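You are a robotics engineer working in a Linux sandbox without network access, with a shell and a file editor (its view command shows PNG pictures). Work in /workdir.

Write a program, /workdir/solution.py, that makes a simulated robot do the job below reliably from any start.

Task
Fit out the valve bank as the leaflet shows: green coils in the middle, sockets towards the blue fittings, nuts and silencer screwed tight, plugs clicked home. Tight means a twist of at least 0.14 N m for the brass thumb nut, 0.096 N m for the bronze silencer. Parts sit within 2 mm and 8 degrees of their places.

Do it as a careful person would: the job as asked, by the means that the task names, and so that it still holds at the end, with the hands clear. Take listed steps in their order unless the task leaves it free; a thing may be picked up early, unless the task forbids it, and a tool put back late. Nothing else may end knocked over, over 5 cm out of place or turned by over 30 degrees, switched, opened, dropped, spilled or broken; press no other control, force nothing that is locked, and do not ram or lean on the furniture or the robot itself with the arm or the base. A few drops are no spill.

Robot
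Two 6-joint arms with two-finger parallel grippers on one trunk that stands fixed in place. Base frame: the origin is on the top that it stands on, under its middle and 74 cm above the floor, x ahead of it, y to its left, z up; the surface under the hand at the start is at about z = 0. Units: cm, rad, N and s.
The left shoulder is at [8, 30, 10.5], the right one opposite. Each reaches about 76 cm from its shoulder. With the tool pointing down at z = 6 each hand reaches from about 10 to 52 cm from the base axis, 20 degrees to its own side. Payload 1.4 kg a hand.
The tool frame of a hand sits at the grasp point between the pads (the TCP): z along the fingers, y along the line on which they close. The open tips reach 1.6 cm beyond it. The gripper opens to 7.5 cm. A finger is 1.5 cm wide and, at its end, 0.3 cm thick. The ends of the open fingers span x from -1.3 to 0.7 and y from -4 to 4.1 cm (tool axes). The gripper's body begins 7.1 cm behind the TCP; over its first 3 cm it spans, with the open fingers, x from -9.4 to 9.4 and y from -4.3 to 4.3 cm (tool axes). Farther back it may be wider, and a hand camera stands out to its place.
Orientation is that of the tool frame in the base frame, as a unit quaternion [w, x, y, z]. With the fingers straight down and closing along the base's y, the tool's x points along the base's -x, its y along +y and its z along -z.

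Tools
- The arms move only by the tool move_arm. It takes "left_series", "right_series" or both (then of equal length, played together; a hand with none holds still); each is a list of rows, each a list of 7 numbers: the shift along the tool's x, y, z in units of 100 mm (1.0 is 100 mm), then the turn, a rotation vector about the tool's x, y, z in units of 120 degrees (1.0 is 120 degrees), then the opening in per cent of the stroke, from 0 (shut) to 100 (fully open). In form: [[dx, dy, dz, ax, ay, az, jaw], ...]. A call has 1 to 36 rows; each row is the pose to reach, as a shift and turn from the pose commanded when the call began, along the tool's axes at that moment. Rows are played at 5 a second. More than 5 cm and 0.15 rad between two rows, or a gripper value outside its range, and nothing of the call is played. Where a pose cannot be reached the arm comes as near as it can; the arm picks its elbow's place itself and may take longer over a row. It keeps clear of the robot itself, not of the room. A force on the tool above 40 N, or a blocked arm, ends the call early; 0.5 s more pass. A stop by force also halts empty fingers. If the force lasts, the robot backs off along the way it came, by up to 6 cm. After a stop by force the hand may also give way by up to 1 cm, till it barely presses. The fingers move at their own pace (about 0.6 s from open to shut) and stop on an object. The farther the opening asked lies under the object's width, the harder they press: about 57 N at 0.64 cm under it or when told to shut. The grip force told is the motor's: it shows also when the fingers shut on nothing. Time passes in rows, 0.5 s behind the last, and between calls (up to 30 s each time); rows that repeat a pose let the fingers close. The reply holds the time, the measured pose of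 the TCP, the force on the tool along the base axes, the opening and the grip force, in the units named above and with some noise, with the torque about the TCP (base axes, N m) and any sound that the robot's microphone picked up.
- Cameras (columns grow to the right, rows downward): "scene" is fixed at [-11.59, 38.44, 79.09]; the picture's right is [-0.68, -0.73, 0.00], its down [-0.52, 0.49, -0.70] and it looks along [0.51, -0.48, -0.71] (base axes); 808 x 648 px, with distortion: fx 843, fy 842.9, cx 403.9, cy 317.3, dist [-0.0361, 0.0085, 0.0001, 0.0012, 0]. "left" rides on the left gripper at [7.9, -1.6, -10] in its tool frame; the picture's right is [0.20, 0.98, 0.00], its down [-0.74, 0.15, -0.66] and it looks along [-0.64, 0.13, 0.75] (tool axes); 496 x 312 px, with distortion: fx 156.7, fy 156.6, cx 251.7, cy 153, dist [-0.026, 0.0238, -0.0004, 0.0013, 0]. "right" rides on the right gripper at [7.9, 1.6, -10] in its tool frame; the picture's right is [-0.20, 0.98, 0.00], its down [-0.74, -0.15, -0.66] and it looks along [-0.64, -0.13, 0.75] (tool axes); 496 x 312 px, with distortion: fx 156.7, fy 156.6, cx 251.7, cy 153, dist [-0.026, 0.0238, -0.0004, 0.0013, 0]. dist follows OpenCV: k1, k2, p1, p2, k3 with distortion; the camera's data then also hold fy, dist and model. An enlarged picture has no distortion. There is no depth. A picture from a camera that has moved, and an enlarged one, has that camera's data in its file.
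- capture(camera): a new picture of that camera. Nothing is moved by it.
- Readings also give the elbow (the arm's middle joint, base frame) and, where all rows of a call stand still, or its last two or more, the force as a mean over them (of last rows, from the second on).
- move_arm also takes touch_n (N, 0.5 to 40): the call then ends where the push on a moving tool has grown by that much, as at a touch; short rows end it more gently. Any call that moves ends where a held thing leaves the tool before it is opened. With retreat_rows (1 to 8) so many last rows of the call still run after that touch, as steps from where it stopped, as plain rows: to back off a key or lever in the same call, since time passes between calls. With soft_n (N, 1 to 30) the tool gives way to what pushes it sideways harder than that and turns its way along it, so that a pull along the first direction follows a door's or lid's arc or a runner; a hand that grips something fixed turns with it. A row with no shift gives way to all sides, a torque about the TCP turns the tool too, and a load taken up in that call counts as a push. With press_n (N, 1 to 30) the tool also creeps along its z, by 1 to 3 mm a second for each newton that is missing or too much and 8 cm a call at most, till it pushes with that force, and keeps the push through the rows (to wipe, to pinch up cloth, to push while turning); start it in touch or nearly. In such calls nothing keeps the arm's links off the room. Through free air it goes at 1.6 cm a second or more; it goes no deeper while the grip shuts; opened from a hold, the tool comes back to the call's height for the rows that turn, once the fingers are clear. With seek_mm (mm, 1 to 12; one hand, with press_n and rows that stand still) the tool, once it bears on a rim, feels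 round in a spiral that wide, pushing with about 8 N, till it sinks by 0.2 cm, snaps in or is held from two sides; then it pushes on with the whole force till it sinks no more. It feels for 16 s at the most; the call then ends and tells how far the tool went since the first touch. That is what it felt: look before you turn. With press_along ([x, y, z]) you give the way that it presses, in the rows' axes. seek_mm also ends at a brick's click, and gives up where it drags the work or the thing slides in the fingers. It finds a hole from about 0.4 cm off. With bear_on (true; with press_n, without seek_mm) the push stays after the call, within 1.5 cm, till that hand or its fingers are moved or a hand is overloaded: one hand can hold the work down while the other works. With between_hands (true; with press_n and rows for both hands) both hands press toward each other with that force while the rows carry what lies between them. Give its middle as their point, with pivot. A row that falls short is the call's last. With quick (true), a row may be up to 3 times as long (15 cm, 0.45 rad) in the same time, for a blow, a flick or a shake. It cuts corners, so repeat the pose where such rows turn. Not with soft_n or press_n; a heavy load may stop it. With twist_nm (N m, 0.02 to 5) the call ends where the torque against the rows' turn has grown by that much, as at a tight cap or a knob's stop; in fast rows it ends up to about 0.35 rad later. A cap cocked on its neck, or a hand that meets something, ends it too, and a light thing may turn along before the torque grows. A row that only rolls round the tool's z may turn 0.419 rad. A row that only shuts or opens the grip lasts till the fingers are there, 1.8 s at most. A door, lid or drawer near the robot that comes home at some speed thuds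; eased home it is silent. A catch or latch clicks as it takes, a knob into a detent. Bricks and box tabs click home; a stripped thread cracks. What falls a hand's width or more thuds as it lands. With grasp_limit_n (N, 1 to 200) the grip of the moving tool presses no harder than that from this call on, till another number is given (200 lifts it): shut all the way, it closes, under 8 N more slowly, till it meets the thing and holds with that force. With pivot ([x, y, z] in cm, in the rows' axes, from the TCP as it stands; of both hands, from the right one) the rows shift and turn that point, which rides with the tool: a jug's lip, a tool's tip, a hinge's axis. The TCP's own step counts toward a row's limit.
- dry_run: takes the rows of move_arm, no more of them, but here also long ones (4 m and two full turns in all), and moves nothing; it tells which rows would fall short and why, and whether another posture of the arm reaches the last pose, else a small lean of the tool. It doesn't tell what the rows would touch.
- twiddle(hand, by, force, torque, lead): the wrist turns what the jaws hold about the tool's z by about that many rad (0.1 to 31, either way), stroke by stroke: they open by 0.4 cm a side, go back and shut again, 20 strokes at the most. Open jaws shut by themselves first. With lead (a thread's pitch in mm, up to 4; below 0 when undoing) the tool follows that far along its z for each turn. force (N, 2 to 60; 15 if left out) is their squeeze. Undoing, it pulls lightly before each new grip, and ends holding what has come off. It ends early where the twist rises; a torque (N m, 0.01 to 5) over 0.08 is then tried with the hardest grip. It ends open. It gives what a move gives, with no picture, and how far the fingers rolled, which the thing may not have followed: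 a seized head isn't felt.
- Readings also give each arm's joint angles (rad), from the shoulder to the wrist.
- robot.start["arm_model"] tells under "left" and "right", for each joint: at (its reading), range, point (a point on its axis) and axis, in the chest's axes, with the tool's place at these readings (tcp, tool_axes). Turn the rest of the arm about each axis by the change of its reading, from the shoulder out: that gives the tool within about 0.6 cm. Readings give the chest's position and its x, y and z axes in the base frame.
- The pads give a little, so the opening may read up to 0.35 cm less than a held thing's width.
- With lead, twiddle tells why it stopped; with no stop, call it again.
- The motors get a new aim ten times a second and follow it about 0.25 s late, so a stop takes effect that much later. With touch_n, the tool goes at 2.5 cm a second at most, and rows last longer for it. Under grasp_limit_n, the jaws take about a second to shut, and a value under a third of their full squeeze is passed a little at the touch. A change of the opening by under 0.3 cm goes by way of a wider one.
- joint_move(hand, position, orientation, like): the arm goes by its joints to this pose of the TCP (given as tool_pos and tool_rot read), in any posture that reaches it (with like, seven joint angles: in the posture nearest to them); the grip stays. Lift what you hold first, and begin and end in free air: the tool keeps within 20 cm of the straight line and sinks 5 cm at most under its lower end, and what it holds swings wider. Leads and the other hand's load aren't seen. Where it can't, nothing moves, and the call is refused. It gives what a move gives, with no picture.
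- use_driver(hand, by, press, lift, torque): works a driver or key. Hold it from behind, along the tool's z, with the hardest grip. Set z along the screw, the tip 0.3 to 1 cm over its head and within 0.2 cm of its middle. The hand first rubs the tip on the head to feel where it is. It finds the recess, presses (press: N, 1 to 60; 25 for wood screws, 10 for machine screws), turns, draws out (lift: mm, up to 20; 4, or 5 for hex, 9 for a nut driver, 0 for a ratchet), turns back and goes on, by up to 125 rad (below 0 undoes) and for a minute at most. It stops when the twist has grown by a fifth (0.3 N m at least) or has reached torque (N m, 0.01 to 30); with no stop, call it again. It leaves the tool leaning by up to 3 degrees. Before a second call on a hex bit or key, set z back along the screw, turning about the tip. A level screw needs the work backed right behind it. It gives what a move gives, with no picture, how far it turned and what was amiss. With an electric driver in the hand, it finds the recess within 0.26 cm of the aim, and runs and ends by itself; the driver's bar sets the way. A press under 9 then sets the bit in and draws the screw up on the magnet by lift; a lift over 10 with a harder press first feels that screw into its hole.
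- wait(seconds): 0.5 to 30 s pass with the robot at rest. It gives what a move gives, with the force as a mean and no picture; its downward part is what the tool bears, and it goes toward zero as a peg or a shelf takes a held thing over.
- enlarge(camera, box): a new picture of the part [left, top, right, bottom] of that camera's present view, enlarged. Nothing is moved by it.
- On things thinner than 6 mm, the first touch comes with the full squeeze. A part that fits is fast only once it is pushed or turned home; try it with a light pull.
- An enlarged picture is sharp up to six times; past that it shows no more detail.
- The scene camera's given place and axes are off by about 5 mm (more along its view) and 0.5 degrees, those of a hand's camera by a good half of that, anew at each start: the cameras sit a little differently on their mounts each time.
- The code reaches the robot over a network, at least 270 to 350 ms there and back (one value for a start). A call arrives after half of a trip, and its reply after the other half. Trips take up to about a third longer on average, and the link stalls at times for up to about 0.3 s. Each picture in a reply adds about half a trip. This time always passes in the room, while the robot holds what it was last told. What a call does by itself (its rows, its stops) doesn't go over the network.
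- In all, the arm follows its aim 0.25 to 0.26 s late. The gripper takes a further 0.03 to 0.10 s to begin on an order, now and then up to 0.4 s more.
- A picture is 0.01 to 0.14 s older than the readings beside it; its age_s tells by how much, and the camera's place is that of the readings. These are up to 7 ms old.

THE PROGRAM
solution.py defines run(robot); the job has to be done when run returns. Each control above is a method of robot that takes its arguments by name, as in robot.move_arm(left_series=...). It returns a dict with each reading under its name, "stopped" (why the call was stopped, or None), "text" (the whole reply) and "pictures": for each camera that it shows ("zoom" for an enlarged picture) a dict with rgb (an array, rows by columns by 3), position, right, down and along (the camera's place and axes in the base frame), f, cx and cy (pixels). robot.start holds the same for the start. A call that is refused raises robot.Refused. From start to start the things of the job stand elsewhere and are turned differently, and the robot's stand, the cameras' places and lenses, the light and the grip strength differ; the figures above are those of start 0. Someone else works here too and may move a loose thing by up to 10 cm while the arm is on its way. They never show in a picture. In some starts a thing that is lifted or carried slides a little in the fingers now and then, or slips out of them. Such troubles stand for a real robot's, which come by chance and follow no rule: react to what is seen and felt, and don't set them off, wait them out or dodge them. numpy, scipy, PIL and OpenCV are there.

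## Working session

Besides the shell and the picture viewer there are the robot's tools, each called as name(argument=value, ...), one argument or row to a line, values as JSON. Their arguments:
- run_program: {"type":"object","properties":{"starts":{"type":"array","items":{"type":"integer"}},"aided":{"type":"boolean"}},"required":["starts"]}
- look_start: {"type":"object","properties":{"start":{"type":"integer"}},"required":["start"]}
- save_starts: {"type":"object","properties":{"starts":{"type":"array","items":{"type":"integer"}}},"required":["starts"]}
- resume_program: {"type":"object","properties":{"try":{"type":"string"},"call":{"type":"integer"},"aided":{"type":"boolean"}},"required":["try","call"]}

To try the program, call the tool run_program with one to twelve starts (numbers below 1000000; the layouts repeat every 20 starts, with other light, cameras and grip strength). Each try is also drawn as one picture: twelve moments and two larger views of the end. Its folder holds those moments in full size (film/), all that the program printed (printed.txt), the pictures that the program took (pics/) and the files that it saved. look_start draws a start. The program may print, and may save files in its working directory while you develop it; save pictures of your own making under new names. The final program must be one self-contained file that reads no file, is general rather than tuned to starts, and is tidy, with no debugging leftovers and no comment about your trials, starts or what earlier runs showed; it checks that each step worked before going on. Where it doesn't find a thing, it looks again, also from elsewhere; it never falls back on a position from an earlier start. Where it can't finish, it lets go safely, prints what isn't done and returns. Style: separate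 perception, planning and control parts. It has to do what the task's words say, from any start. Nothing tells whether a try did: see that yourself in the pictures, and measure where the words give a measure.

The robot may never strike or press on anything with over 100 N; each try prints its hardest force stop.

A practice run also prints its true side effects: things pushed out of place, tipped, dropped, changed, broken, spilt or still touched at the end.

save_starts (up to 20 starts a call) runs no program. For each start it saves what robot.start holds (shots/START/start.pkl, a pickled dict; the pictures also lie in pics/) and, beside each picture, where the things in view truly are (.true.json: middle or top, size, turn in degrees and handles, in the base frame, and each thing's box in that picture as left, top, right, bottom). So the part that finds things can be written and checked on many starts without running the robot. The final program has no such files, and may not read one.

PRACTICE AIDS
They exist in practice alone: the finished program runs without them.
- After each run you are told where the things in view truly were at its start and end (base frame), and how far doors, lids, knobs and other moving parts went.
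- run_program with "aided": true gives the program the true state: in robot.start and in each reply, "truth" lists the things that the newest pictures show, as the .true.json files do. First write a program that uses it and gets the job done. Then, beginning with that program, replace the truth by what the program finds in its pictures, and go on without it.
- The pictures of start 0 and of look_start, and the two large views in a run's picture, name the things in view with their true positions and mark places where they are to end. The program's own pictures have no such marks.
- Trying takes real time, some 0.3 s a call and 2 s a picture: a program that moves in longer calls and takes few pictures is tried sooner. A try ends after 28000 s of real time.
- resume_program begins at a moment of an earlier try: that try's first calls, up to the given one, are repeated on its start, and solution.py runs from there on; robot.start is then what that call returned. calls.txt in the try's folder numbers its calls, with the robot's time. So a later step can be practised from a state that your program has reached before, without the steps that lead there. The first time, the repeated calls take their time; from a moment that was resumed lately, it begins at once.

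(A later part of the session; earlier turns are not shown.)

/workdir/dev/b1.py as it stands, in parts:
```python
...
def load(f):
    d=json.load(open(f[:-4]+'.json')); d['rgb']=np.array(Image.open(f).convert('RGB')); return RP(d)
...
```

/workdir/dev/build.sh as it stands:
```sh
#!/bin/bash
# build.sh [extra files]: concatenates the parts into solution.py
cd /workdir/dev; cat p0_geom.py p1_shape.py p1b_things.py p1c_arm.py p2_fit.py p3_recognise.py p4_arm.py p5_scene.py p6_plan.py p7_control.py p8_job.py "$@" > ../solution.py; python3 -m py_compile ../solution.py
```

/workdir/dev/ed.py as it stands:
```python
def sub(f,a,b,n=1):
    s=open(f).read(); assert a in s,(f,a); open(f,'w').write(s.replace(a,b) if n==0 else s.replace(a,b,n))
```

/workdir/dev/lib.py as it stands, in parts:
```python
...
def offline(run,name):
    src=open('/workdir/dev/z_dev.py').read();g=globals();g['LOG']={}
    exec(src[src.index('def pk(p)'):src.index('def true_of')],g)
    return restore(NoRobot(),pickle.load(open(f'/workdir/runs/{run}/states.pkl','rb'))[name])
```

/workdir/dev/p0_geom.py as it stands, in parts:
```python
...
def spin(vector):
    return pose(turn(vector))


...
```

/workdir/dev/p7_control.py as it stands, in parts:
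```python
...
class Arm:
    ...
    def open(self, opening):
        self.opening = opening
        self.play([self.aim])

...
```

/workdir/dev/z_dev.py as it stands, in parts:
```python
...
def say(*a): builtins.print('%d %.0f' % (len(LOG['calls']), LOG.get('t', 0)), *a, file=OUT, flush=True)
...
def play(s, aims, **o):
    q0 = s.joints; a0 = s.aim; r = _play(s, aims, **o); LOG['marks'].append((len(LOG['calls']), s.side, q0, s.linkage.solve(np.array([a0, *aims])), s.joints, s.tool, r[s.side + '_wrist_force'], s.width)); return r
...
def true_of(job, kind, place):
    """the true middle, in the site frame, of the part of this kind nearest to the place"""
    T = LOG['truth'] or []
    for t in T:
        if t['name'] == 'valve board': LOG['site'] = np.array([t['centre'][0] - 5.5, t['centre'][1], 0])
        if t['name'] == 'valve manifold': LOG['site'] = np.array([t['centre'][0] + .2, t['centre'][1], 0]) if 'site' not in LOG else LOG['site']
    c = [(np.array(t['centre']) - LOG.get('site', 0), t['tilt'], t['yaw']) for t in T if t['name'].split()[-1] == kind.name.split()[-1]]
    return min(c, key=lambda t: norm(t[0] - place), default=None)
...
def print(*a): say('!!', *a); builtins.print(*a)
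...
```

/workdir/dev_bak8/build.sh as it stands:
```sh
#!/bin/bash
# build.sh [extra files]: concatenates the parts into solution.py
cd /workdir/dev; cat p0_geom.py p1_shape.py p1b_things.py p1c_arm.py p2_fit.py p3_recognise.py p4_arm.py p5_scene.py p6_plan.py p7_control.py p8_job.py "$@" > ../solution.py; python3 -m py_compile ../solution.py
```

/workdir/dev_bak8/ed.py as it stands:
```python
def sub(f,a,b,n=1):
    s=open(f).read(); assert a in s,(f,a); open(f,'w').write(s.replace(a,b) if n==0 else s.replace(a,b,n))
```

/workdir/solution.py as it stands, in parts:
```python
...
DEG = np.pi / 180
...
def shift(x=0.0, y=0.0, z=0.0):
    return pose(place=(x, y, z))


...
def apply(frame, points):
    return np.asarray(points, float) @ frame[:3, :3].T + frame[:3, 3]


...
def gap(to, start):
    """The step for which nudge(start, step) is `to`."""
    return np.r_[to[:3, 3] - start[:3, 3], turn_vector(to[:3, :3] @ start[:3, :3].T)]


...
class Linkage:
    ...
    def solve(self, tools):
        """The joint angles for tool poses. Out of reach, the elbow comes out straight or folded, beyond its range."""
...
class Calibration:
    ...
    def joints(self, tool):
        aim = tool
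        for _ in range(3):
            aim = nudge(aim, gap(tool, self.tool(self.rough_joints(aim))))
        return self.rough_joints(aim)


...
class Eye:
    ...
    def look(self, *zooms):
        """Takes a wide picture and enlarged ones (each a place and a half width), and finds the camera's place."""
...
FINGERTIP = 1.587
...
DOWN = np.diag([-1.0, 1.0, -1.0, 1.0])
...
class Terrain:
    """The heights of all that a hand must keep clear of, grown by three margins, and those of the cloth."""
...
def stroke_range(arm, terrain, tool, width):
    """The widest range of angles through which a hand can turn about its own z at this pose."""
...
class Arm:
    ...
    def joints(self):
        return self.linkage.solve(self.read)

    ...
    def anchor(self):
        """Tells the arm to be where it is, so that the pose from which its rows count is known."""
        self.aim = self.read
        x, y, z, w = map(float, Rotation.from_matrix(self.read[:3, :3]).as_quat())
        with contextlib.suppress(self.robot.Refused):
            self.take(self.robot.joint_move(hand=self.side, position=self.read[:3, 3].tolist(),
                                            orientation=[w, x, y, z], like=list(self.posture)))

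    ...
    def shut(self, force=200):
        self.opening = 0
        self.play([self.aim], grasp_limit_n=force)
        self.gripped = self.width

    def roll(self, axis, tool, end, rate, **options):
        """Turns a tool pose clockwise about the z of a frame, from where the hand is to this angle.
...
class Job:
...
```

```bash
cd /workdir/dev; grep -h -B1 -A1 "fell short" ../runs/0{26,29,30,31}_*/log.txt | cut -c1-260 | head -70; cat p1c_arm.py
```

```text
270 508 route [ 7.32 11.52  2.99] cost 40.70 left cpu 0.0
273 515 !! coil 3: the left arm did not get there: it fell short
276 518 locate left True 0.86 337 [-0.02  0.01  0.03] [-0.02 -0.01 -0.03] at [ 8.48 12.99 11.19]
--
279 528 route [ 7.35 11.49  3.  ] cost 40.77 left cpu 0.0
281 533 !! coil 3: the left arm did not get there: it fell short
284 536 locate left True 0.72 369 [ 0.03 -0.    0.06] [0.09 0.07 0.06] at [ 7.38 13.29 11.18]
--
146 257 route [7.52 4.34 4.68] cost 35.12 right cpu 0.0
150 264 !! coil 2: the right arm did not get there: it fell short
153 267 locate right True 0.79 387 [ 0.08 -0.05  0.02] [-0.16  0.19 -0.07] at [7.92 3.72 9.26]
--
157 279 route [1.94 7.27 5.68] cost 38.34 left cpu 0.0
160 286 !! coil 2: the left arm did not get there: it fell short
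163 289 locate left True 0.88 818 [ 0.03 -0.01 -0.  ] [-0.04 -0.03  0.03] at [ 3.39  7.39 12.78]
--
168 304 route [7.51 4.33 4.65] cost 38.82 right cpu 0.0
172 311 !! coil 2: the right arm did not get there: it fell short
175 315 locate right True 0.80 390 [ 0.07 -0.03  0.02] [-0.17  0.16 -0.06] at [7.73 3.85 9.39]
--
178 323 route [1.91 7.27 5.74] cost 38.44 right cpu 0.0
181 329 !! coil 2: the right arm did not get there: it fell short
184 333 locate right True 0.83 990 [ 0.03 -0.04  0.04] [-0.06 -0.1  -0.1 ] at [ 3.14  7.24 13.  ]
--
188 345 route [2.01 7.23 5.82] cost 39.08 right cpu 0.0
191 352 !! coil 2: the right arm did not get there: it fell short
194 355 locate right True 0.88 785 [-0.1  -0.03  0.  ] [ 0.07 -0.22  0.06] at [ 3.66  7.39 12.92]
--
199 369 route [1.93 7.28 5.7 ] cost 39.57 left cpu 0.0
202 380 !! coil 2: the left arm did not get there: it fell short
205 384 locate left True 0.79 465 [-0.02  0.01  0.01] [ 0.07 -0.13  0.02] at [ 2.9   7.3  12.71]
--
210 396 route [1.93 7.24 5.8 ] cost 39.75 left cpu 0.0
213 403 !! coil 2: the left arm did not get there: it fell short
216 406 locate left True 0.88 648 [-0.06 -0.08 -0.  ] [-0.06 -0.06 -0.15] at [ 3.1   6.85 12.79]
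--
220 417 route [1.96 7.26 5.69] cost 41.35 left cpu 0.0
223 423 !! coil 2: the left arm did not get there: it fell short
226 426 locate left True 0.87 805 [-0.01 -0.   -0.01] [ 0.02 -0.02 -0.07] at [ 3.44  7.36 12.81]
--
150 265   > move_arm {} |  | left hand out of reach, approached as far as the arm can: row 26 (row 26: the arm would meet the robot's body; short by 2.0 cm and 0.07 rad)
151 266 !! coil 4: the left arm did not get there: it fell short
154 270 locate left False 0.67 3 [ 0.   -0.02 -0.  ] [-0.05 -0.02 -0.01] at [-16.34  38.35  11.84]
--
155 275   > move_arm {} |  | left hand out of reach, approached as far as the arm can: row 1 (row 1: the arm would meet the robot's body; short by 0.6 cm and 0.035 rad)
156 276 !! coil 4: the left arm did not get there: it fell short
159 280 locate left False 0.00 0 [0. 0. 0.] [-0. -0. -0.] at [-16.81  39.01  12.38]
--
160 286   > move_arm {} |  | left hand out of reach, approached as far as the arm can: row 9 (row 9: the arm would meet the robot's body; short by 1.5 cm and 0.07 rad)
161 287 !! coil 4: the left arm did not get there: it fell short
164 291 locate left False 0.00 0 [0. 0. 0.] [ 0. -0.  0.] at [-20.05  39.76  12.74]
--
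165 298   > move_arm {} |  | left hand out of reach, approached as far as the arm can: row 10 (row 10: the arm would meet the robot's body; short by 1.3 cm and 0.052 rad)
166 299 !! coil 4: the left arm did not get there: it fell short
169 303 locate left False 0.00 0 [0. 0. 0.] [ 0. -0.  0.] at [-20.29  39.7   12.69]
--
170 309   > move_arm {} |  | left hand out of reach, approached as far as the arm can: row 10 (row 10: the arm would meet the robot's body; short by 1.5 cm and 0.07 rad)
171 310 !! coil 4: the left arm did not get there: it fell short
172 313   > move_arm {} |  | left hand out of reach, approached as far as the arm can: row 9 (row 9: the arm would meet the robot's body; short by 0.4 cm and 0.035 rad)
--
175 320   > move_arm {} |  | left hand out of reach, approached as far as the arm can: row 10 (row 10: the arm would meet the robot's body; short by 2.2 cm and 0.105 rad)
176 321 !! coil 4: the left arm did not get there: it fell short
177 324   > move_arm {} |  | left hand out of reach, approached as far as the arm can: row 10 (row 10: the arm would meet the robot's body; short by 0.9 cm and 0.07 rad)
--
180 331   > move_arm {} |  | left hand out of reach, approached as far as the arm can: row 9 (row 9: the arm would meet the robot's body; short by 2.6 cm and 0.105 rad)
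181 332 !! coil 4: the left arm did not get there: it fell short
184 337 locate left False 0.00 0 [0. 0. 0.] [-0.  0. -0.] at [-20.21  39.78  12.78]
--
185 343   > move_arm {} |  | left hand out of reach, approached as far as the arm can: row 10 (row 10: the arm would meet the robot's body; short by 3.7 cm and 0.052 rad)
186 344 !! coil 4: the left arm did not get there: it fell short


# ======================================================================================================================
# Model of an arm
# ======================================================================================================================

WRIST_POINTS = np.array([(x, y, z) for x in (-9.5, -5, 4) for y in (-3.3, 3.3) for z in (-3.3, 3.3)])
CAMERA_POINTS = np.array([(x - 0.2 * y, y, z) for x, z in ((4, -8), (7.8, -8.8), (10.5, -9.2), (10.5, -12.5))
                          for y in (-0.6, 1.6, 3.8)])      # of the right hand; the left one's are mirrored


def upper_arm_shape():
    """The upper arm with the dark bracket at its foot, in the frame behind the shoulder joint."""
    shape = Shape(1.0)
    shape.prism(rectangle(-3.5, 4.6, -3.6, 3.6, -2), rectangle(-3.5, 4.0, -3.6, 3.6, 7), BLACK, "")
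    shape.turned([(4.4, -4), (4.4, 30)], PALE, [], spin(-Y * 0.11))
    return shape.finish()


def foot_shape():
    """The dark plate and column on which an arm stands."""
    shape = Shape(1.0)
    shape.prism(rectangle(-4, 4, -10.8, 10.8, 0), rectangle(-4, 4, -10.8, 10.8, 0.4), BLACK, "")
    shape.turned([(4.2, 0), (4.2, 9)], BLACK, [])
    return shape.finish()


UPPER_ARM_SHAPE, FOOT_SHAPE = upper_arm_shape(), foot_shape()


class Linkage:
    """An arm as its readings have it: a swivel, three pitch joints, a side tilt and a roll."""

    AXES = (2, 1, 1, 1, 0, 2)

    def __init__(self, start, side):
        model, used = start["arm_model"][side], [0, 1, 3, 4, 5, 6]
        chest = pose(np.array(start["chest axes"]).T, start["chest position"])
        points, axes = apply(chest, model["point"])[used], np.array(model["axis"])[used] @ chest[:3, :3].T
        tool = chest @ pose(Rotation.from_matrix(np.array(model["tool_axes"]).T).as_matrix(), model["tcp"])
        wrist = points[5] + axes[5] * ((points[4] - points[5]) @ axes[5])
        self.foot = np.r_[points[0, :2], points[1, 2]]
        self.lengths = np.linalg.norm(np.diff([self.foot, *points[1:4], wrist], axis=0), axis=1)
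        self.tip = -apply(inverse(tool), wrist)
        self.links = [shift(self.lengths[0]), *(shift(z=one) for one in self.lengths[1:]), shift(), shift(*self.tip)]
        here = self.solve(tool)
        signs = np.sign([axis @ frame[:3, own] for axis, frame, own in zip(axes, self.frames(here), self.AXES)])
        travel = np.array(model["range"])[used] - np.array(model["at"])[used, None]
        self.low, self.high = np.sort(here[:, None] + signs[:, None] * travel).T

    def frames(self, joints):
        """The frame behind each joint, and then the tool's."""
        frame, result = shift(*self.foot), []
        for index, (axis, link) in enumerate(zip(self.AXES, self.links)):
            result.append(frame @ axis_spins(axis, joints[..., index]))
            frame = result[-1] @ link
        return result + [frame]

    def tool(self, joints):
        return self.frames(joints)[-1]

    def solve(self, tools):
        """The joint angles for tool poses. Out of reach, the elbow comes out straight or folded, beyond its range."""
        offset, upper, fore, hand = self.lengths
        wrist = tools[..., :3, 3] - tools[..., :3, :3] @ self.tip - self.foot
        swivel = np.arctan2(wrist[..., 1], wrist[..., 0])
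        axes = axis_spins(2, -swivel) @ tools
        pitch = np.arctan2(axes[..., 0, 2], axes[..., 2, 2]) % (2 * np.pi)
        out = np.hypot(wrist[..., 0], wrist[..., 1]) - offset - hand * np.sin(pitch)
        up = wrist[..., 2] - hand * np.cos(pitch)
        elbow = np.arccos(np.clip((out ** 2 + up ** 2 - upper ** 2 - fore ** 2) / (2 * upper * fore), -1, 1))
        shoulder = np.arctan2(out, up) - np.arctan2(fore * np.sin(elbow), upper + fore * np.cos(elbow))
        return np.stack([swivel, shoulder, elbow, pitch - shoulder - elbow, -np.arcsin(np.clip(axes[..., 1, 2], -1, 1)),
                         np.arctan2(axes[..., 1, 0], axes[..., 1, 1])], axis=-1)

    def room(self, joints):
        """How far the joint that is nearest to an end of its range is from it."""
        return np.minimum(joints - self.low, self.high - joints).min(axis=-1)

    def hand(self, tools, joints, points):
        """These points of the tool, and those of its camera and its wrist, at each of the tool poses."""
        wrists = tools @ shift(*-self.tip) @ axis_spins(2, -joints[:, 5])
        points = np.vstack([points, CAMERA_POINTS * (1, -np.sign(self.foot[1]), 1)])
        return np.concatenate([carry(tools, points), carry(wrists, WRIST_POINTS)], axis=1)

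    def clearance(self, joints, points):
        """How far the hand stays from the robot's own feet, upper arms and trunk, and the forearm from the trunk."""
        _, shoulder, elbow, wrist, *_, tools = self.frames(joints)
        forearm = np.linalg.norm(np.linspace(elbow[:, :2, 3], wrist[:, :2, 3], 8), axis=2).min(axis=0) - 6
        points = self.hand(tools, joints, points)
        x, y, z = np.moveaxis(points, -1, 0)
        ahead, aside = np.abs(x - self.foot[0]), np.abs(np.abs(y) - abs(self.foot[1]))
        feet = np.maximum(np.maximum(ahead - 3.8, aside - 10.8), z - 6.3)
        columns = np.hypot(np.hypot(ahead, aside), np.maximum(z - 10, 0) * (y * self.foot[1] > 0)) - 6
        out, across, up = np.moveaxis((points - shoulder[:, None, :3, 3]) @ shoulder[:, :3, :3], -1, 0)
        upper_arm = np.hypot(np.hypot(out + 0.11 * up, across), np.minimum(up, 0)) - 4.7
        return np.minimum(np.min([feet, columns, upper_arm, np.hypot(x - 1.5, y) - 4.5], axis=(0, 2)), forearm)
```

```bash
cd /workdir; cat > dev/fv.py <<'E'
import cv2,numpy as np,glob,sys,json
def pics(run):
    calls=[l.split() for l in open(f'/workdir/runs/{run}/calls.txt')]
    en=[int(c[0]) for c in calls if c[3]=='enlarge']
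    fs=sorted(glob.glob(f'/workdir/runs/{run}/pics/*_zoom.png'),key=lambda f:int(f.split('/')[-1].split('_')[0]))
    assert len(en)==len(fs),(len(en),len(fs))
    return dict(zip(en,fs))
if __name__=='__main__':
    rows=[]
    for a in sys.argv[1:]:
        run,c=a.split(':'); c=int(c); P=pics(run)
        ks=[k for k in P if k<c][-2:]+[k for k in P if k>c][:2]
        ims=[]
        for k in ks:
            i=cv2.imread(P[k]); j=json.load(open(P[k][:-3]+'json')); cv2.putText(i,f'{run[-3:]} {k}',(5,20),0,.6,(0,0,255),2); ims.append(cv2.resize(i,(480,302)))
            print(run,k,j['position'],j['along'],j['f'])
        rows.append(np.hstack(ims))
    cv2.imwrite('/workdir/v/a.png',np.vstack(rows))
E
for s in 110:595:612 115:742:760 116:530:545 117:660:675; do IFS=: read r a b <<< $s; sed -n ${a},${b}p runs/033_start$r/calls.txt | awk '{printf "%s:%s:%s ",$1,$2,substr($4,1,1)}'; echo; done; python3 dev/fv.py 033_start110:606 033_start115:753 033_start116:539 033_start117:670
```

```text
595:1242.4:e 596:1252.6:m 597:1253.0:e 598:1253.5:e 599:1259.1:m 600:1259.4:e 601:1259.9:e 602:1262.7:m 603:1264.1:m 604:1265.6:m 605:1267.1:m 606:1268.2:j 607:1270.6:m 608:1271.8:m 609:1272.2:e 610:1272.8:e 611:1282.3:m 612:1282.7:e 
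742:1565.7:e 743:1566.2:e 744:1566.8:e 745:1573.6:m 746:1580.7:m 747:1581.1:e 748:1581.8:e 749:1586.7:m 750:1588.2:m 751:1589.7:m 752:1591.2:m 753:1592.4:j 754:1594.7:m 755:1596.2:m 756:1596.7:e 757:1597.5:e 758:1606.6:m 759:1607.0:e 760:1607.6:e 
530:1062.7:m 531:1063.0:e 532:1063.7:e 533:1069.7:m 534:1075.7:m 535:1076.0:e 536:1076.5:e 537:1079.2:m 538:1080.7:m 539:1081.7:j 540:1083.9:m 541:1085.7:m 542:1086.0:e 543:1086.7:e 544:1097.1:m 545:1097.4:e 
660:1290.1:e 661:1290.5:e 662:1295.8:m 663:1304.0:m 664:1304.2:e 665:1304.7:e 666:1307.2:m 667:1308.6:m 668:1309.8:m 669:1311.0:m 670:1312.0:j 671:1314.2:m 672:1315.5:m 673:1315.7:e 674:1316.3:e 675:1325.1:m 
033_start110 600 [21.47, -41.56, 17.27] [-0.0916, 0.0583, -0.9941] 156.0
033_start110 601 [21.47, -41.56, 17.27] [-0.0916, 0.0583, -0.9941] 725.1
033_start110 609 [21.45, -41.96, 20.0] [-0.0867, 0.0757, -0.9934] 156.0
033_start110 610 [21.45, -41.96, 20.0] [-0.0867, 0.0757, -0.9934] 837.5
033_start115 747 [32.48, -31.61, 14.59] [-0.2302, 0.5948, -0.7703] 156.0
033_start115 748 [32.48, -31.61, 14.59] [-0.2302, 0.5948, -0.7703] 746.7
033_start115 756 [28.84, -32.0, 17.42] [-0.1907, 0.6153, -0.7649] 156.0
033_start115 757 [28.84, -32.0, 17.42] [-0.1907, 0.6153, -0.7649] 850.3
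033_start116 535 [17.85, 3.36, 19.92] [0.4888, -0.406, -0.7721] 156.0
033_start116 536 [17.85, 3.36, 19.92] [0.4888, -0.406, -0.7721] 932.3
033_start116 542 [17.84, 3.2, 22.32] [0.4952, -0.3983, -0.7721] 156.0
033_start116 543 [17.84, 3.2, 22.32] [0.4952, -0.3983, -0.7721] 806.6
033_start117 664 [14.27, -11.9, 6.84] [0.1346, -0.9839, -0.1174] 156.0
033_start117 665 [14.29, -11.89, 6.85] [0.1348, -0.9839, -0.1172] 605.5
033_start117 673 [14.52, -11.89, 9.08] [0.1384, -0.9861, -0.0917] 156.0
033_start117 674 [14.52, -11.89, 9.08] [0.1384, -0.9861, -0.0917] 538.0
```

View /workdir/v/a.png

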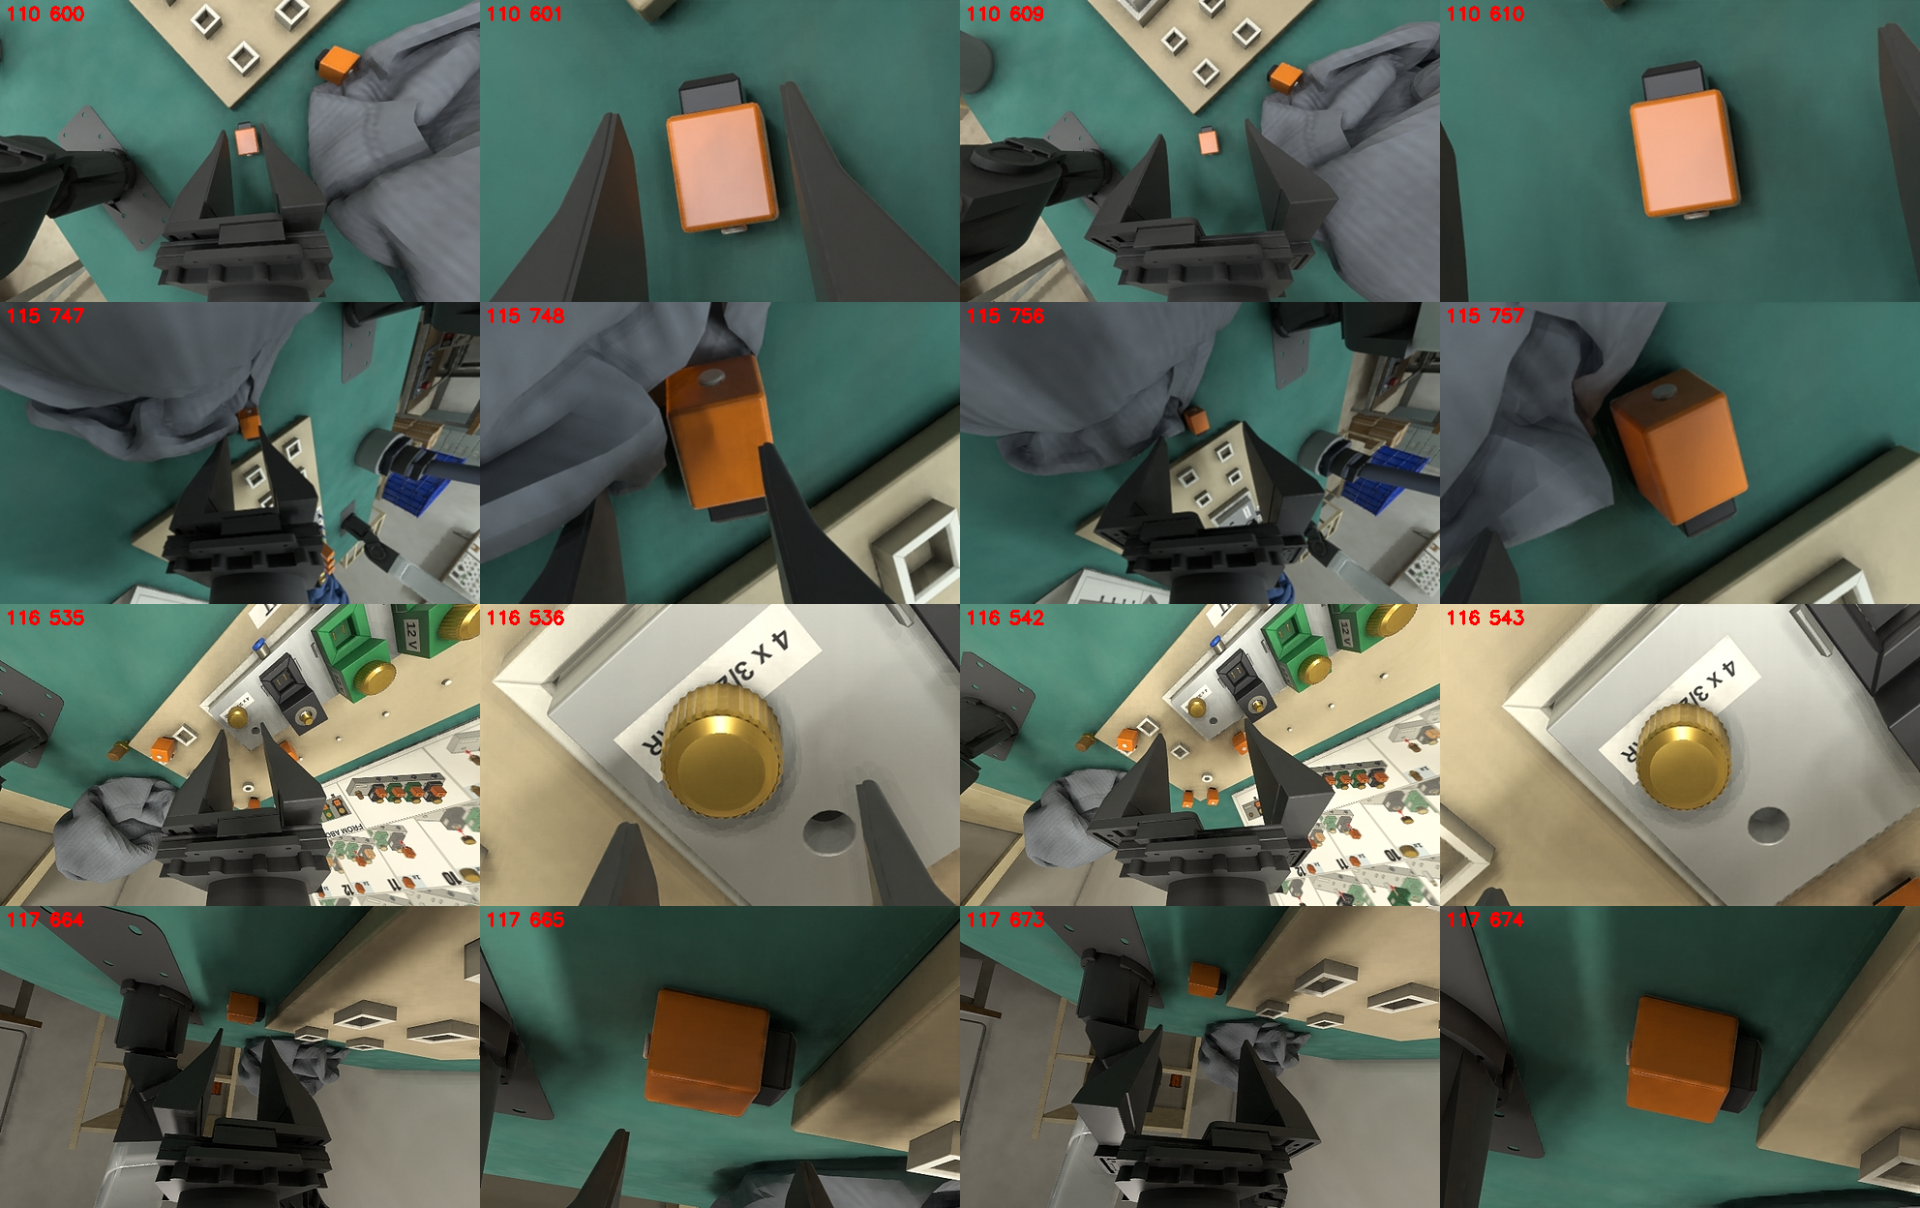

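```bash
cd /workdir/dev; cat > chk4.py <<'E'
from lib import *
import re
allf=[]
for d in sorted(glob.glob('/workdir/runs/0[23][0169]_*')):
    if not os.path.exists(d+'/log.pkl') or d.split('/')[-1][:3] not in ('026','029','030','031'): continue
    L=pickle.load(open(d+'/log.pkl','rb'))
    ev=[int(l.split()[0]) for l in open(d+'/log.txt') if 'fell short' in l]
    for e in ev[:3]:
        ms=[m for m in L['marks'] if e-5<=m[0]<=e]
        print(d[-11:],e,' | '.join('%s F%s'%(m[5][:3,3].round(1),np.round(m[6])) for m in ms))
E
python3 chk4.py
```

```text
030_start60 273 [ 8.4 13.   6.7] F[-2.  3. -1.] | [ 8.5 12.9  5.9] F[ 2. -1.  9.] | [ 8.4 13.   6.1] F[-2.  2. 14.]
030_start60 281 [ 7.4 13.2  6.6] F[ 1. -2. -0.] | [ 7.3 13.3  6.1] F[ 3. -4. 11.]
030_start62 150 [7.8 3.8 4.4] F[-0. -2.  5.] | [7.8 3.9 4.5] F[-3. -3. 11.] | [7.9 3.8 4.6] F[-4. -5. 14.]
030_start62 160 [3.3 7.3 9.7] F[-1.  0. -0.] | [3.4 7.2 8.6] F[ 6. -5. 12.] | [3.3 7.4 8.7] F[ 6. -4. 21.]
030_start62 172 [7.7 3.9 4.4] F[-2. -1.  4.] | [7.6 3.9 4.6] F[-6. -4.  9.] | [7.7 3.9 4.7] F[-8. -5. 12.]
030_start73 151 [1.3 0.2 8.5] F[-1.  1. -1.] | [-15.5  37.   11.1] F[1. 1. 2.]
030_start73 156 [-15.5  37.   11.1] F[1. 1. 2.] | [-16.3  38.3  11.8] F[-0. -1. -1.] | [-16.3  38.3  11.8] F[ 0. -1.  0.] | [-16.3  38.3  11.9] F[-0. -0. -1.]
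030_start73 161 [-16.3  38.3  11.9] F[-0. -0. -1.] | [-16.7  38.9  12.3] F[-1. -1. -2.] | [-16.7  39.   12.4] F[ 0. -0. -1.] | [-19.6  38.9  11.4] F[-2.  3.  2.]
030_start76 221 [ 4.3 20.9  4.3] F[-2.  4.  9.] | [ 4.4 21.   4.3] F[-1.  3. 13.] | [ 4.4 21.1  4.2] F[-3.  4. 23.] | [ 4.5 21.2  4.4] F[-3.  9. 26.]
031_start81 1145 [  0.3 -22.8   4.5] F[-0. -1.  1.] | [  0.2 -22.8   4.3] F[ 0. -0.  2.] | [  0.3 -22.8   7.2] F[ 2.  2. -1.] | [-2.2  5.2 11.3] F[ 0. -1.  6.]
031_start84 212 [ 1.8 17.2  7.2] F[ 1. -0. -0.] | [ 1.7 17.2  6.7] F[ 0.  4. 19.]
031_start85 431 [-5.2 20.   7.2] F[-1.  2. -0.] | [-4.5 20.4  6. ] F[-1. -1.  8.] | [-4.5 20.6  6.2] F[-4. -4. 13.]
031_start85 603 [-12.   23.   10.9] F[-0.  1. -0.] | [-18.4  25.3   6.8] F[ 1.  2. -1.]
031_start89 486 [ -4.  -12.1  16.7] F[-2.  0. -4.] | [  5.4 -44.   21.6] F[-2.  3. -4.] | [ 7.   5.4 10.3] F[-6.  3. 14.]
```

```bash
cd /workdir; cd dev; grep -h -A1 "twist_nm': 0.24\|twist_nm': 0.17" ../runs/029_start41/log.txt | cut -c1-260 | head -30
```

```text
236 445   > move_arm {'quick': True, 'twist_nm': 0.24} | stopped in row 4 (left hand): the torque grew by the amount asked | 
238 448 stroke 0.1 1.0 True w 2.03 off [-0.02  0.01 -0.05] (array([ 1.7, 10.4,  7.7]), 0, -23.0)
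--
337 677   > move_arm {'quick': True, 'twist_nm': 0.24} | stopped in row 6 (left hand): the torque grew by the amount asked | 
339 680 stroke 0.2 1.1 True w 2.05 off [0.14 0.   0.18] (array([1.7, 5.2, 7.7]), 0, 124.0)
--
513 1020   > move_arm {'quick': True, 'twist_nm': 0.24} | stopped in row 4 (right hand): the torque grew by the amount asked | 
515 1023 stroke -0.1 0.8 True w 2.06 off [0.22 0.01 0.26] (array([1.7, 0. , 7.7]), 0, -4.0)
--
615 1255   > move_arm {'quick': True, 'twist_nm': 0.24} | stopped in row 4 (right hand): the torque grew by the amount asked | 
617 1258 stroke -1.1 -0.2 True w 2.07 off [ 0.1  -0.06  0.06] (array([ 1.7, -5.2,  7.7]), 0, 112.0)
--
862 1730   > move_arm {'quick': True, 'twist_nm': 0.17} | stopped in row 8 (right hand): the torque grew by the amount asked | 
864 1732 stroke -1.0 -0.1 True w 1.47 off [0.02 0.12 0.15] (array([  1.6, -10.6,   5. ]), 0, -147.0)
```

```bash
cd /workdir/dev; cat > chk5.py <<'E'
from lib import *
res={0.24:[],0.17:[]}
for d in sorted(glob.glob('/workdir/runs/02[69]_*')):
    C=pickle.load(open(d+'/log.pkl','rb'))['calls']
    for i,(n,k,r) in enumerate(C):
        t=k.get('twist_nm')
        if t in res and r.get('stopped') and C[i-1][1].get('grasp_limit_n')==200:
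            side='left' if 'left_series' in k else 'right'
            free=[c[2][side+'_ft_torque'][2] for c in C[max(i-45,0):i] if c[1].get('twist_nm') and not c[2].get('stopped') and side+'_series' in c[1]]
            if len(free)>2: res[t].append((r[side+'_ft_torque'][2],np.median(free),C[i+1][2][side+'_ft_torque'][2]))
for t,v in res.items():
    v=np.array(v); print(t,len(v),'at stop: min/med/max',np.percentile(v[:,0],[0,50,100]),'free-running',np.percentile(v[:,1],[0,50,100]),'net',np.percentile(v[:,0]-v[:,1],[0,5,50,100]),'after opening',np.percentile(v[:,2],[0,50,100]))
    print(np.sort(v[:,0]-v[:,1]))
E
python3 chk5.py
```

```text
0.24 64 at stop: min/med/max [-0.14 -0.03  0.04] free-running [0.03 0.07 0.18] net [-0.2  -0.19 -0.11 -0.01] after opening [-0.05  0.    0.06]
[-0.2  -0.2  -0.19 -0.19 -0.17 -0.16 -0.16 -0.16 -0.15 -0.15 -0.15 -0.14 -0.14 -0.14 -0.14 -0.13 -0.13 -0.13 -0.13 -0.13 -0.13 -0.12 -0.12 -0.12 -0.12 -0.12 -0.12 -0.11
 -0.11 -0.11 -0.11 -0.11 -0.11 -0.11 -0.11 -0.11 -0.11 -0.11 -0.1  -0.1  -0.09 -0.09 -0.09 -0.09 -0.09 -0.08 -0.08 -0.08 -0.08 -0.08 -0.08 -0.07 -0.07 -0.07 -0.06 -0.06
 -0.06 -0.05 -0.04 -0.04 -0.04 -0.03 -0.02 -0.01]
0.17 16 at stop: min/med/max [-0.15 -0.03  0.1 ] free-running [0.04 0.08 0.09] net [-0.23 -0.16 -0.09  0.06] after opening [-0.06  0.    0.02]
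[-0.23 -0.14 -0.13 -0.12 -0.12 -0.11 -0.1  -0.1  -0.08 -0.08 -0.06 -0.05 -0.04 -0.02  0.    0.06]
```

```bash
cd /workdir/dev; cat > y_tight.py <<'E'

# ---- development only: measures the twist that a tightened part bears before it turns on
_screw = Job.screw
def screw(job, arm, step, part):
    ok = _screw(job, arm, step, part)
    if not ok: return ok
    tool = step.seat @ shift(z=step.tips + FINGERTIP) @ DOWN
    first, last = stroke_range(arm, Terrain(job.scene, part), tool, part.kind.holds[0][1]); middle = (first + last) / 2
    opening = arm.opening; rec = {}
    for mode in ('free', 'grip'):
        arm.roll(step.seat, shift(z=0.1) @ tool, middle - 0.4, 0.28); arm.eye.look()
        if mode == 'grip': arm.shut(200)
        aim, rows = arm.aim, []
        q0 = arm.linkage.solve(aim)
        for k in range(0, 16 if mode == 'grip' else 5):
            q = q0.copy(); q[5] += k * 0.02 * (1 if mode == 'grip' else 2)
            r = arm.play([arm.linkage.tool(q)] * 3)
            t = true_of(job, step.kind, apply(step.seat, step.kind.shape.middle))
            rows.append((r[arm.side + '_ft_torque'][2], t[2] if t else np.nan, (arm.joints[5] - q0[5]) / DEG))
            if mode == 'grip' and rows[-1][0] > 0.42: break
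        rec[mode] = rows
        say('TIGHT', step.name, arm.side, mode, ' '.join('%.2f/%.0f/%.1f' % x for x in rows))
    arm.anchor(); arm.open(opening)
    return ok
Job.screw = screw
E
./build.sh z_dev.py y_tight.py; tail -3 ../solution.py; python3 - <<'E'
from lib import *
job=offline('029_start41','nut 1'); a=job.arms[0]; q=a.linkage.solve(a.aim); q2=q.copy(); q2[5]+=.1
print(gap(a.linkage.tool(q2),a.linkage.tool(q)))
E
```

```text
    arm.anchor(); arm.open(opening)
    return ok
Job.screw = screw
[ 0.12  0.42 -0.01 -0.   -0.   -0.1 ]
```

```bash
cd /workdir/dev; python3 - <<'E'
from ed import sub
sub('y_tight.py',"""            q = q0.copy(); q[5] += k * 0.02 * (1 if mode == 'grip' else 2)
""","""            q = arm.calibration.joints(tool @ spin(Z * (middle - 0.4 + k * 0.02 * (1 if mode == 'grip' else 2))))
""")
E
./build.sh z_dev.py y_tight.py
```

```text
(no output)
```

run_program(
  starts=[120,133,134],
  aided=true,
)

```text
start 120: the program ran to its end; ended at 1756 s after 883 calls; force stops 0; side effects: none; picture: runs/034_start120/film.png
truly, at the start (base frame, cm): black valve coil middle [29.9, 11.0, 3.0], turned -90.0 degrees; green valve coil middle [29.9, 17.5, 3.0], turned -90.0 degrees; green valve coil middle [39.8, 11.2, 3.0], turned 15.0 degrees; black valve coil middle [41.4, 17.5, 3.0], turned -90.0 degrees; brass thumb nut middle [37.6, -10.0, 2.2], turned 94.0 degrees; brass thumb nut middle [20.0, -23.8, 0.7], turned 127.0 degrees; brass thumb nut middle [37.5, -22.4, 2.2], turned 103.0 degrees; brass thumb nut middle [41.6, -33.3, 2.2], turned 53.0 degrees; orange indicator plug middle [30.2, -26.5, 3.2], turned 116.0 degrees; orange indicator plug middle [48.5, -17.7, 3.2], turned 26.0 degrees; orange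 indicator plug middle [51.6, -26.3, 1.1], turned -30.0 degrees; orange indicator plug middle [19.2, -30.2, 1.7], turned 159.0 degrees; bronze silencer middle [23.4, -28.0, 3.3], turned 152.0 degrees; blue work shirt middle [32.6, 38.8, 4.4], its own corners (two of the hem, then the upper outer ends) [[23.3, 38.0, 0.3], [33.6, 40.5, 0.2], [24.5, 26.4, 1.2], [25.8, 44.7, 0.1]], the middle of its top edge [43.4, 35.6, 0.5], 12% lying open; grey work shirt middle [33.8, -52.1, 4.6], its own corners (two of the hem, then the upper outer ends) [[43.3, -56.3, 0.2], [40.4, -54.5, 0.2], [43.5, -48.2, 3.1], [43.3, -49.4, 0.4]], the middle of its top edge [28.0, -49.9, 8.0], 12% lying open; valve board middle [35.9, -7.5, 1.4], turned -90.0 degrees
truly, at the end (base frame, cm): black valve coil middle [30.6, 3.0, 5.5], turned -91.0 degrees; green valve coil middle [30.6, -2.2, 5.5], turned -91.0 degrees; green valve coil middle [30.6, -7.5, 5.5], turned -90.0 degrees; black valve coil middle [30.6, -12.7, 5.5], turned -90.0 degrees; brass thumb nut middle [32.1, -2.3, 7.7], turned 62.0 degrees; brass thumb nut middle [32.1, -12.7, 7.7], turned 61.0 degrees; brass thumb nut middle [32.1, 2.9, 7.7], turned -138.0 degrees; brass thumb nut middle [32.1, -7.5, 7.7], turned 46.0 degrees; orange indicator plug middle [28.9, 3.0, 6.4], turned 90.0 degrees; orange indicator plug middle [28.9, -2.2, 6.4], turned -90.0 degrees; orange indicator plug middle [28.8, -12.7, 6.4], turned -180.0 degrees; orange indicator plug middle [28.8, -7.5, 6.4], turned 90.0 degrees; bronze silencer middle [32.1, -18.1, 5.0], turned 60.0 degrees; blue work shirt middle [32.6, 38.8, 4.4], its own corners (two of the hem, then the upper outer ends) [[23.3, 38.0, 0.3], [33.6, 40.5, 0.2], [24.5, 26.4, 1.2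], [25.8, 44.7, 0.1]], the middle of its top edge [43.4, 35.6, 0.5], 12% lying open; grey work shirt middle [33.8, -52.1, 4.6], its own corners (two of the hem, then the upper outer ends) [[43.3, -56.3, 0.2], [40.4, -54.5, 0.2], [43.5, -48.2, 3.1], [43.3, -49.4, 0.4]], the middle of its top edge [28.0, -49.9, 8.0], 12% lying open; valve manifold middle [29.7, -7.5, 4.8], turned -90.0 degrees
nut 2: the nut is not where it was
The valve bank is fitted out.

start 133: the program ran to its end; ended at 1705 s after 883 calls; force stops 0; side effects: none; picture: runs/034_start133/film.png
truly, at the start (base frame, cm): black valve coil middle [24.9, 21.0, 3.0], turned -90.0 degrees; green valve coil middle [24.9, 27.5, 3.0], turned -90.0 degrees; green valve coil middle [36.4, 21.0, 3.0], turned -90.0 degrees; black valve coil middle [34.2, 27.5, 3.0], turned -173.0 degrees; brass thumb nut middle [41.2, 13.8, 2.2], turned 34.0 degrees; brass thumb nut middle [33.4, -1.3, 2.2], turned 57.0 degrees; brass thumb nut middle [40.9, -5.1, 2.2], turned 178.0 degrees; brass thumb nut middle [34.8, -22.9, 2.2], turned 156.0 degrees; orange indicator plug middle [22.1, -27.7, 1.7], turned -3.0 degrees; orange indicator plug middle [28.7, -19.1, 3.2], turned -121.0 degrees; orange indicator plug middle [39.2, -27.6, 1.1], turned -173.0 degrees; orange indicator plug middle [38.4, -1.4, 3.2], turned -178.0 degrees; bronze silencer middle [36.2, -27.5, 1.8], turned 125.0 degrees; grey work shirt middle [28.8, -42.1, 4.6], its own corners (two of the hem, then the upper outer ends) [[38.3, -46.3, 0.2], [35.4, -44.5, 0.2], [38.5, -38.2, 3.1], [38.3, -39.4, 0.4]], the middle of its top edge [23.0, -39.9, 8.0], 12% lying open; blue work shirt middle [27.6, 48.8, 4.4], its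 own corners (two of the hem, then the upper outer ends) [[18.3, 48.0, 0.3], [28.6, 50.5, 0.2], [19.5, 36.4, 1.2], [20.8, 54.7, 0.1]], the middle of its top edge [38.4, 45.6, 0.5], 12% lying open; valve board middle [30.9, 2.5, 1.4], turned -90.0 degrees
truly, at the end (base frame, cm): black valve coil middle [25.6, -2.7, 5.5], turned -90.0 degrees; green valve coil middle [25.6, 7.7, 5.5], turned -91.0 degrees; green valve coil middle [25.7, 2.5, 5.5], turned -90.0 degrees; black valve coil middle [25.6, 12.9, 5.5], turned -91.0 degrees; brass thumb nut middle [27.2, 12.9, 7.7], turned 149.0 degrees; brass thumb nut middle [27.1, 7.7, 7.7], turned 32.0 degrees; brass thumb nut middle [27.1, -2.7, 7.7], turned -124.0 degrees; brass thumb nut middle [27.1, 2.5, 7.7], turned 134.0 degrees; orange indicator plug middle [23.9, 7.6, 6.4], turned 92.0 degrees; orange indicator plug middle [23.9, 2.5, 6.4], turned 180.0 degrees; orange indicator plug middle [23.9, -2.7, 6.4], turned -90.0 degrees; orange indicator plug middle [23.9, 13.0, 6.3], turned -93.0 degrees; bronze silencer middle [27.1, -8.1, 5.0], turned 90.0 degrees; grey work shirt middle [28.8, -42.1, 4.6], its own corners (two of the hem, then the upper outer ends) [[38.3, -46.3, 0.2], [35.4, -44.5, 0.2], [38.5, -38.3, 2.9], [38.3, -39.5, 0.4]], the middle of its top edge [22.9, -39.9, 8.0], 12% lying open; blue work shirt middle [27.6, 48.8, 4.4], its own corners (two of the hem, then the upper outer ends) [[18.3, 48.0, 0.3], [28.6, 50.5, 0.2], [19.5, 36.4, 1.2], [20.8, 54.7, 0.1]], the middle of its top edge [38.4, 45.6, 0.5], 12% lying open; valve manifold middle [24.7, 2.5, 4.8], turned -90.0 degrees
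The valve bank is fitted out.

start 134: the program ran to its end; ended at 1851 s after 918 calls; force stops 0; side effects: none; picture: runs/034_start134/film.png
truly, at the start (base frame, cm): black valve coil middle [29.9, 21.0, 3.0], turned -90.0 degrees; green valve coil middle [29.9, 27.5, 3.0], turned -90.0 degrees; green valve coil middle [41.4, 21.0, 3.0], turned -90.0 degrees; black valve coil middle [40.1, 27.0, 3.0], turned -125.0 degrees; brass thumb nut middle [48.6, 1.9, 2.2], turned -28.0 degrees; brass thumb nut middle [40.8, -14.3, 2.2], turned 105.0 degrees; brass thumb nut middle [42.5, -23.5, 2.2], turned -7.0 degrees; brass thumb nut middle [46.3, -16.9, 2.2], turned -154.0 degrees; orange indicator plug middle [44.3, -3.9, 3.2], turned 36.0 degrees; orange indicator plug middle [48.3, -8.9, 3.2], turned 92.0 degrees; orange indicator plug middle [36.0, -18.7, 3.2], turned 77.0 degrees; orange indicator plug middle [36.7, -14.4, 3.2], turned 18.0 degrees; bronze silencer middle [38.1, 8.1, 3.3], turned -123.0 degrees; grey work shirt middle [33.8, -42.1, 4.6], its own corners (two of the hem, then the upper outer ends) [[43.3, -46.3, 0.2], [40.4, -44.5, 0.2], [43.5, -38.2, 3.1], [43.3, -39.4, 0.4]], the middle of its top edge [28.0, -39.9, 8.0], 12% lying open; blue work shirt middle [32.6, 48.8, 4.4], its own corners (two of the hem, then the upper outer ends) [[23.3, 48.0, 0.3], [33.6, 50.5, 0.2], [24.5, 36.4, 1.2], [25.8, 54.7, 0.1]], the middle of its top edge [43.4, 45.6, 0.5], 12% lying open; valve board middle [35.9, 2.5, 1.4], turned -90.0 degrees
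truly, at the end (base frame, cm): black valve coil middle [30.7, 12.9, 5.5], turned -92.0 degrees; green valve coil middle [30.7, 7.7, 5.5], turned -90.0 degrees; green valve coil middle [30.6, 2.5, 5.5], turned -90.0 degrees; black valve coil middle [30.6, -2.7, 5.5], turned -91.0 degrees; brass thumb nut middle [32.1, -2.7, 7.7], turned -128.0 degrees; brass thumb nut middle [32.1, 2.5, 7.7], turned 88.0 degrees; brass thumb nut middle [32.1, 12.9, 7.7], turned -113.0 degrees; brass thumb nut middle [32.1, 7.7, 7.7], turned -51.0 degrees; orange indicator plug middle [29.0, 12.9, 6.3], turned 88.0 degrees; orange indicator plug middle [28.9, 7.7, 6.3], turned 91.0 degrees; orange indicator plug middle [28.8, 2.4, 6.4], turned 0.0 degrees; orange indicator plug middle [28.9, -2.7, 6.4], turned 0.0 degrees; bronze silencer middle [32.1, -8.1, 5.0], turned 75.0 degrees; grey work shirt middle [33.8, -42.1, 4.6], its own corners (two of the hem, then the upper outer ends) [[43.3, -46.3, 0.2], [40.4, -44.5, 0.2], [43.5, -38.2, 3.1], [43.3, -39.4, 0.4]], the middle of its top edge [28.0, -39.9, 8.0], 12% lying open; blue work shirt middle [32.6, 48.8, 4.4], its own corners (two of the hem, then the upper outer ends) [[23.3, 48.0, 0.3], [33.6, 50.5, 0.2], [24.5, 36.4, 1.2], [25.8, 54.7, 0.1]], the middle of its top edge [43.4, 45.6, 0.5], 12% lying open; valve manifold middle [29.7, 2.5, 4.8], turned -90.0 degrees
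The valve bank is fitted out.
```

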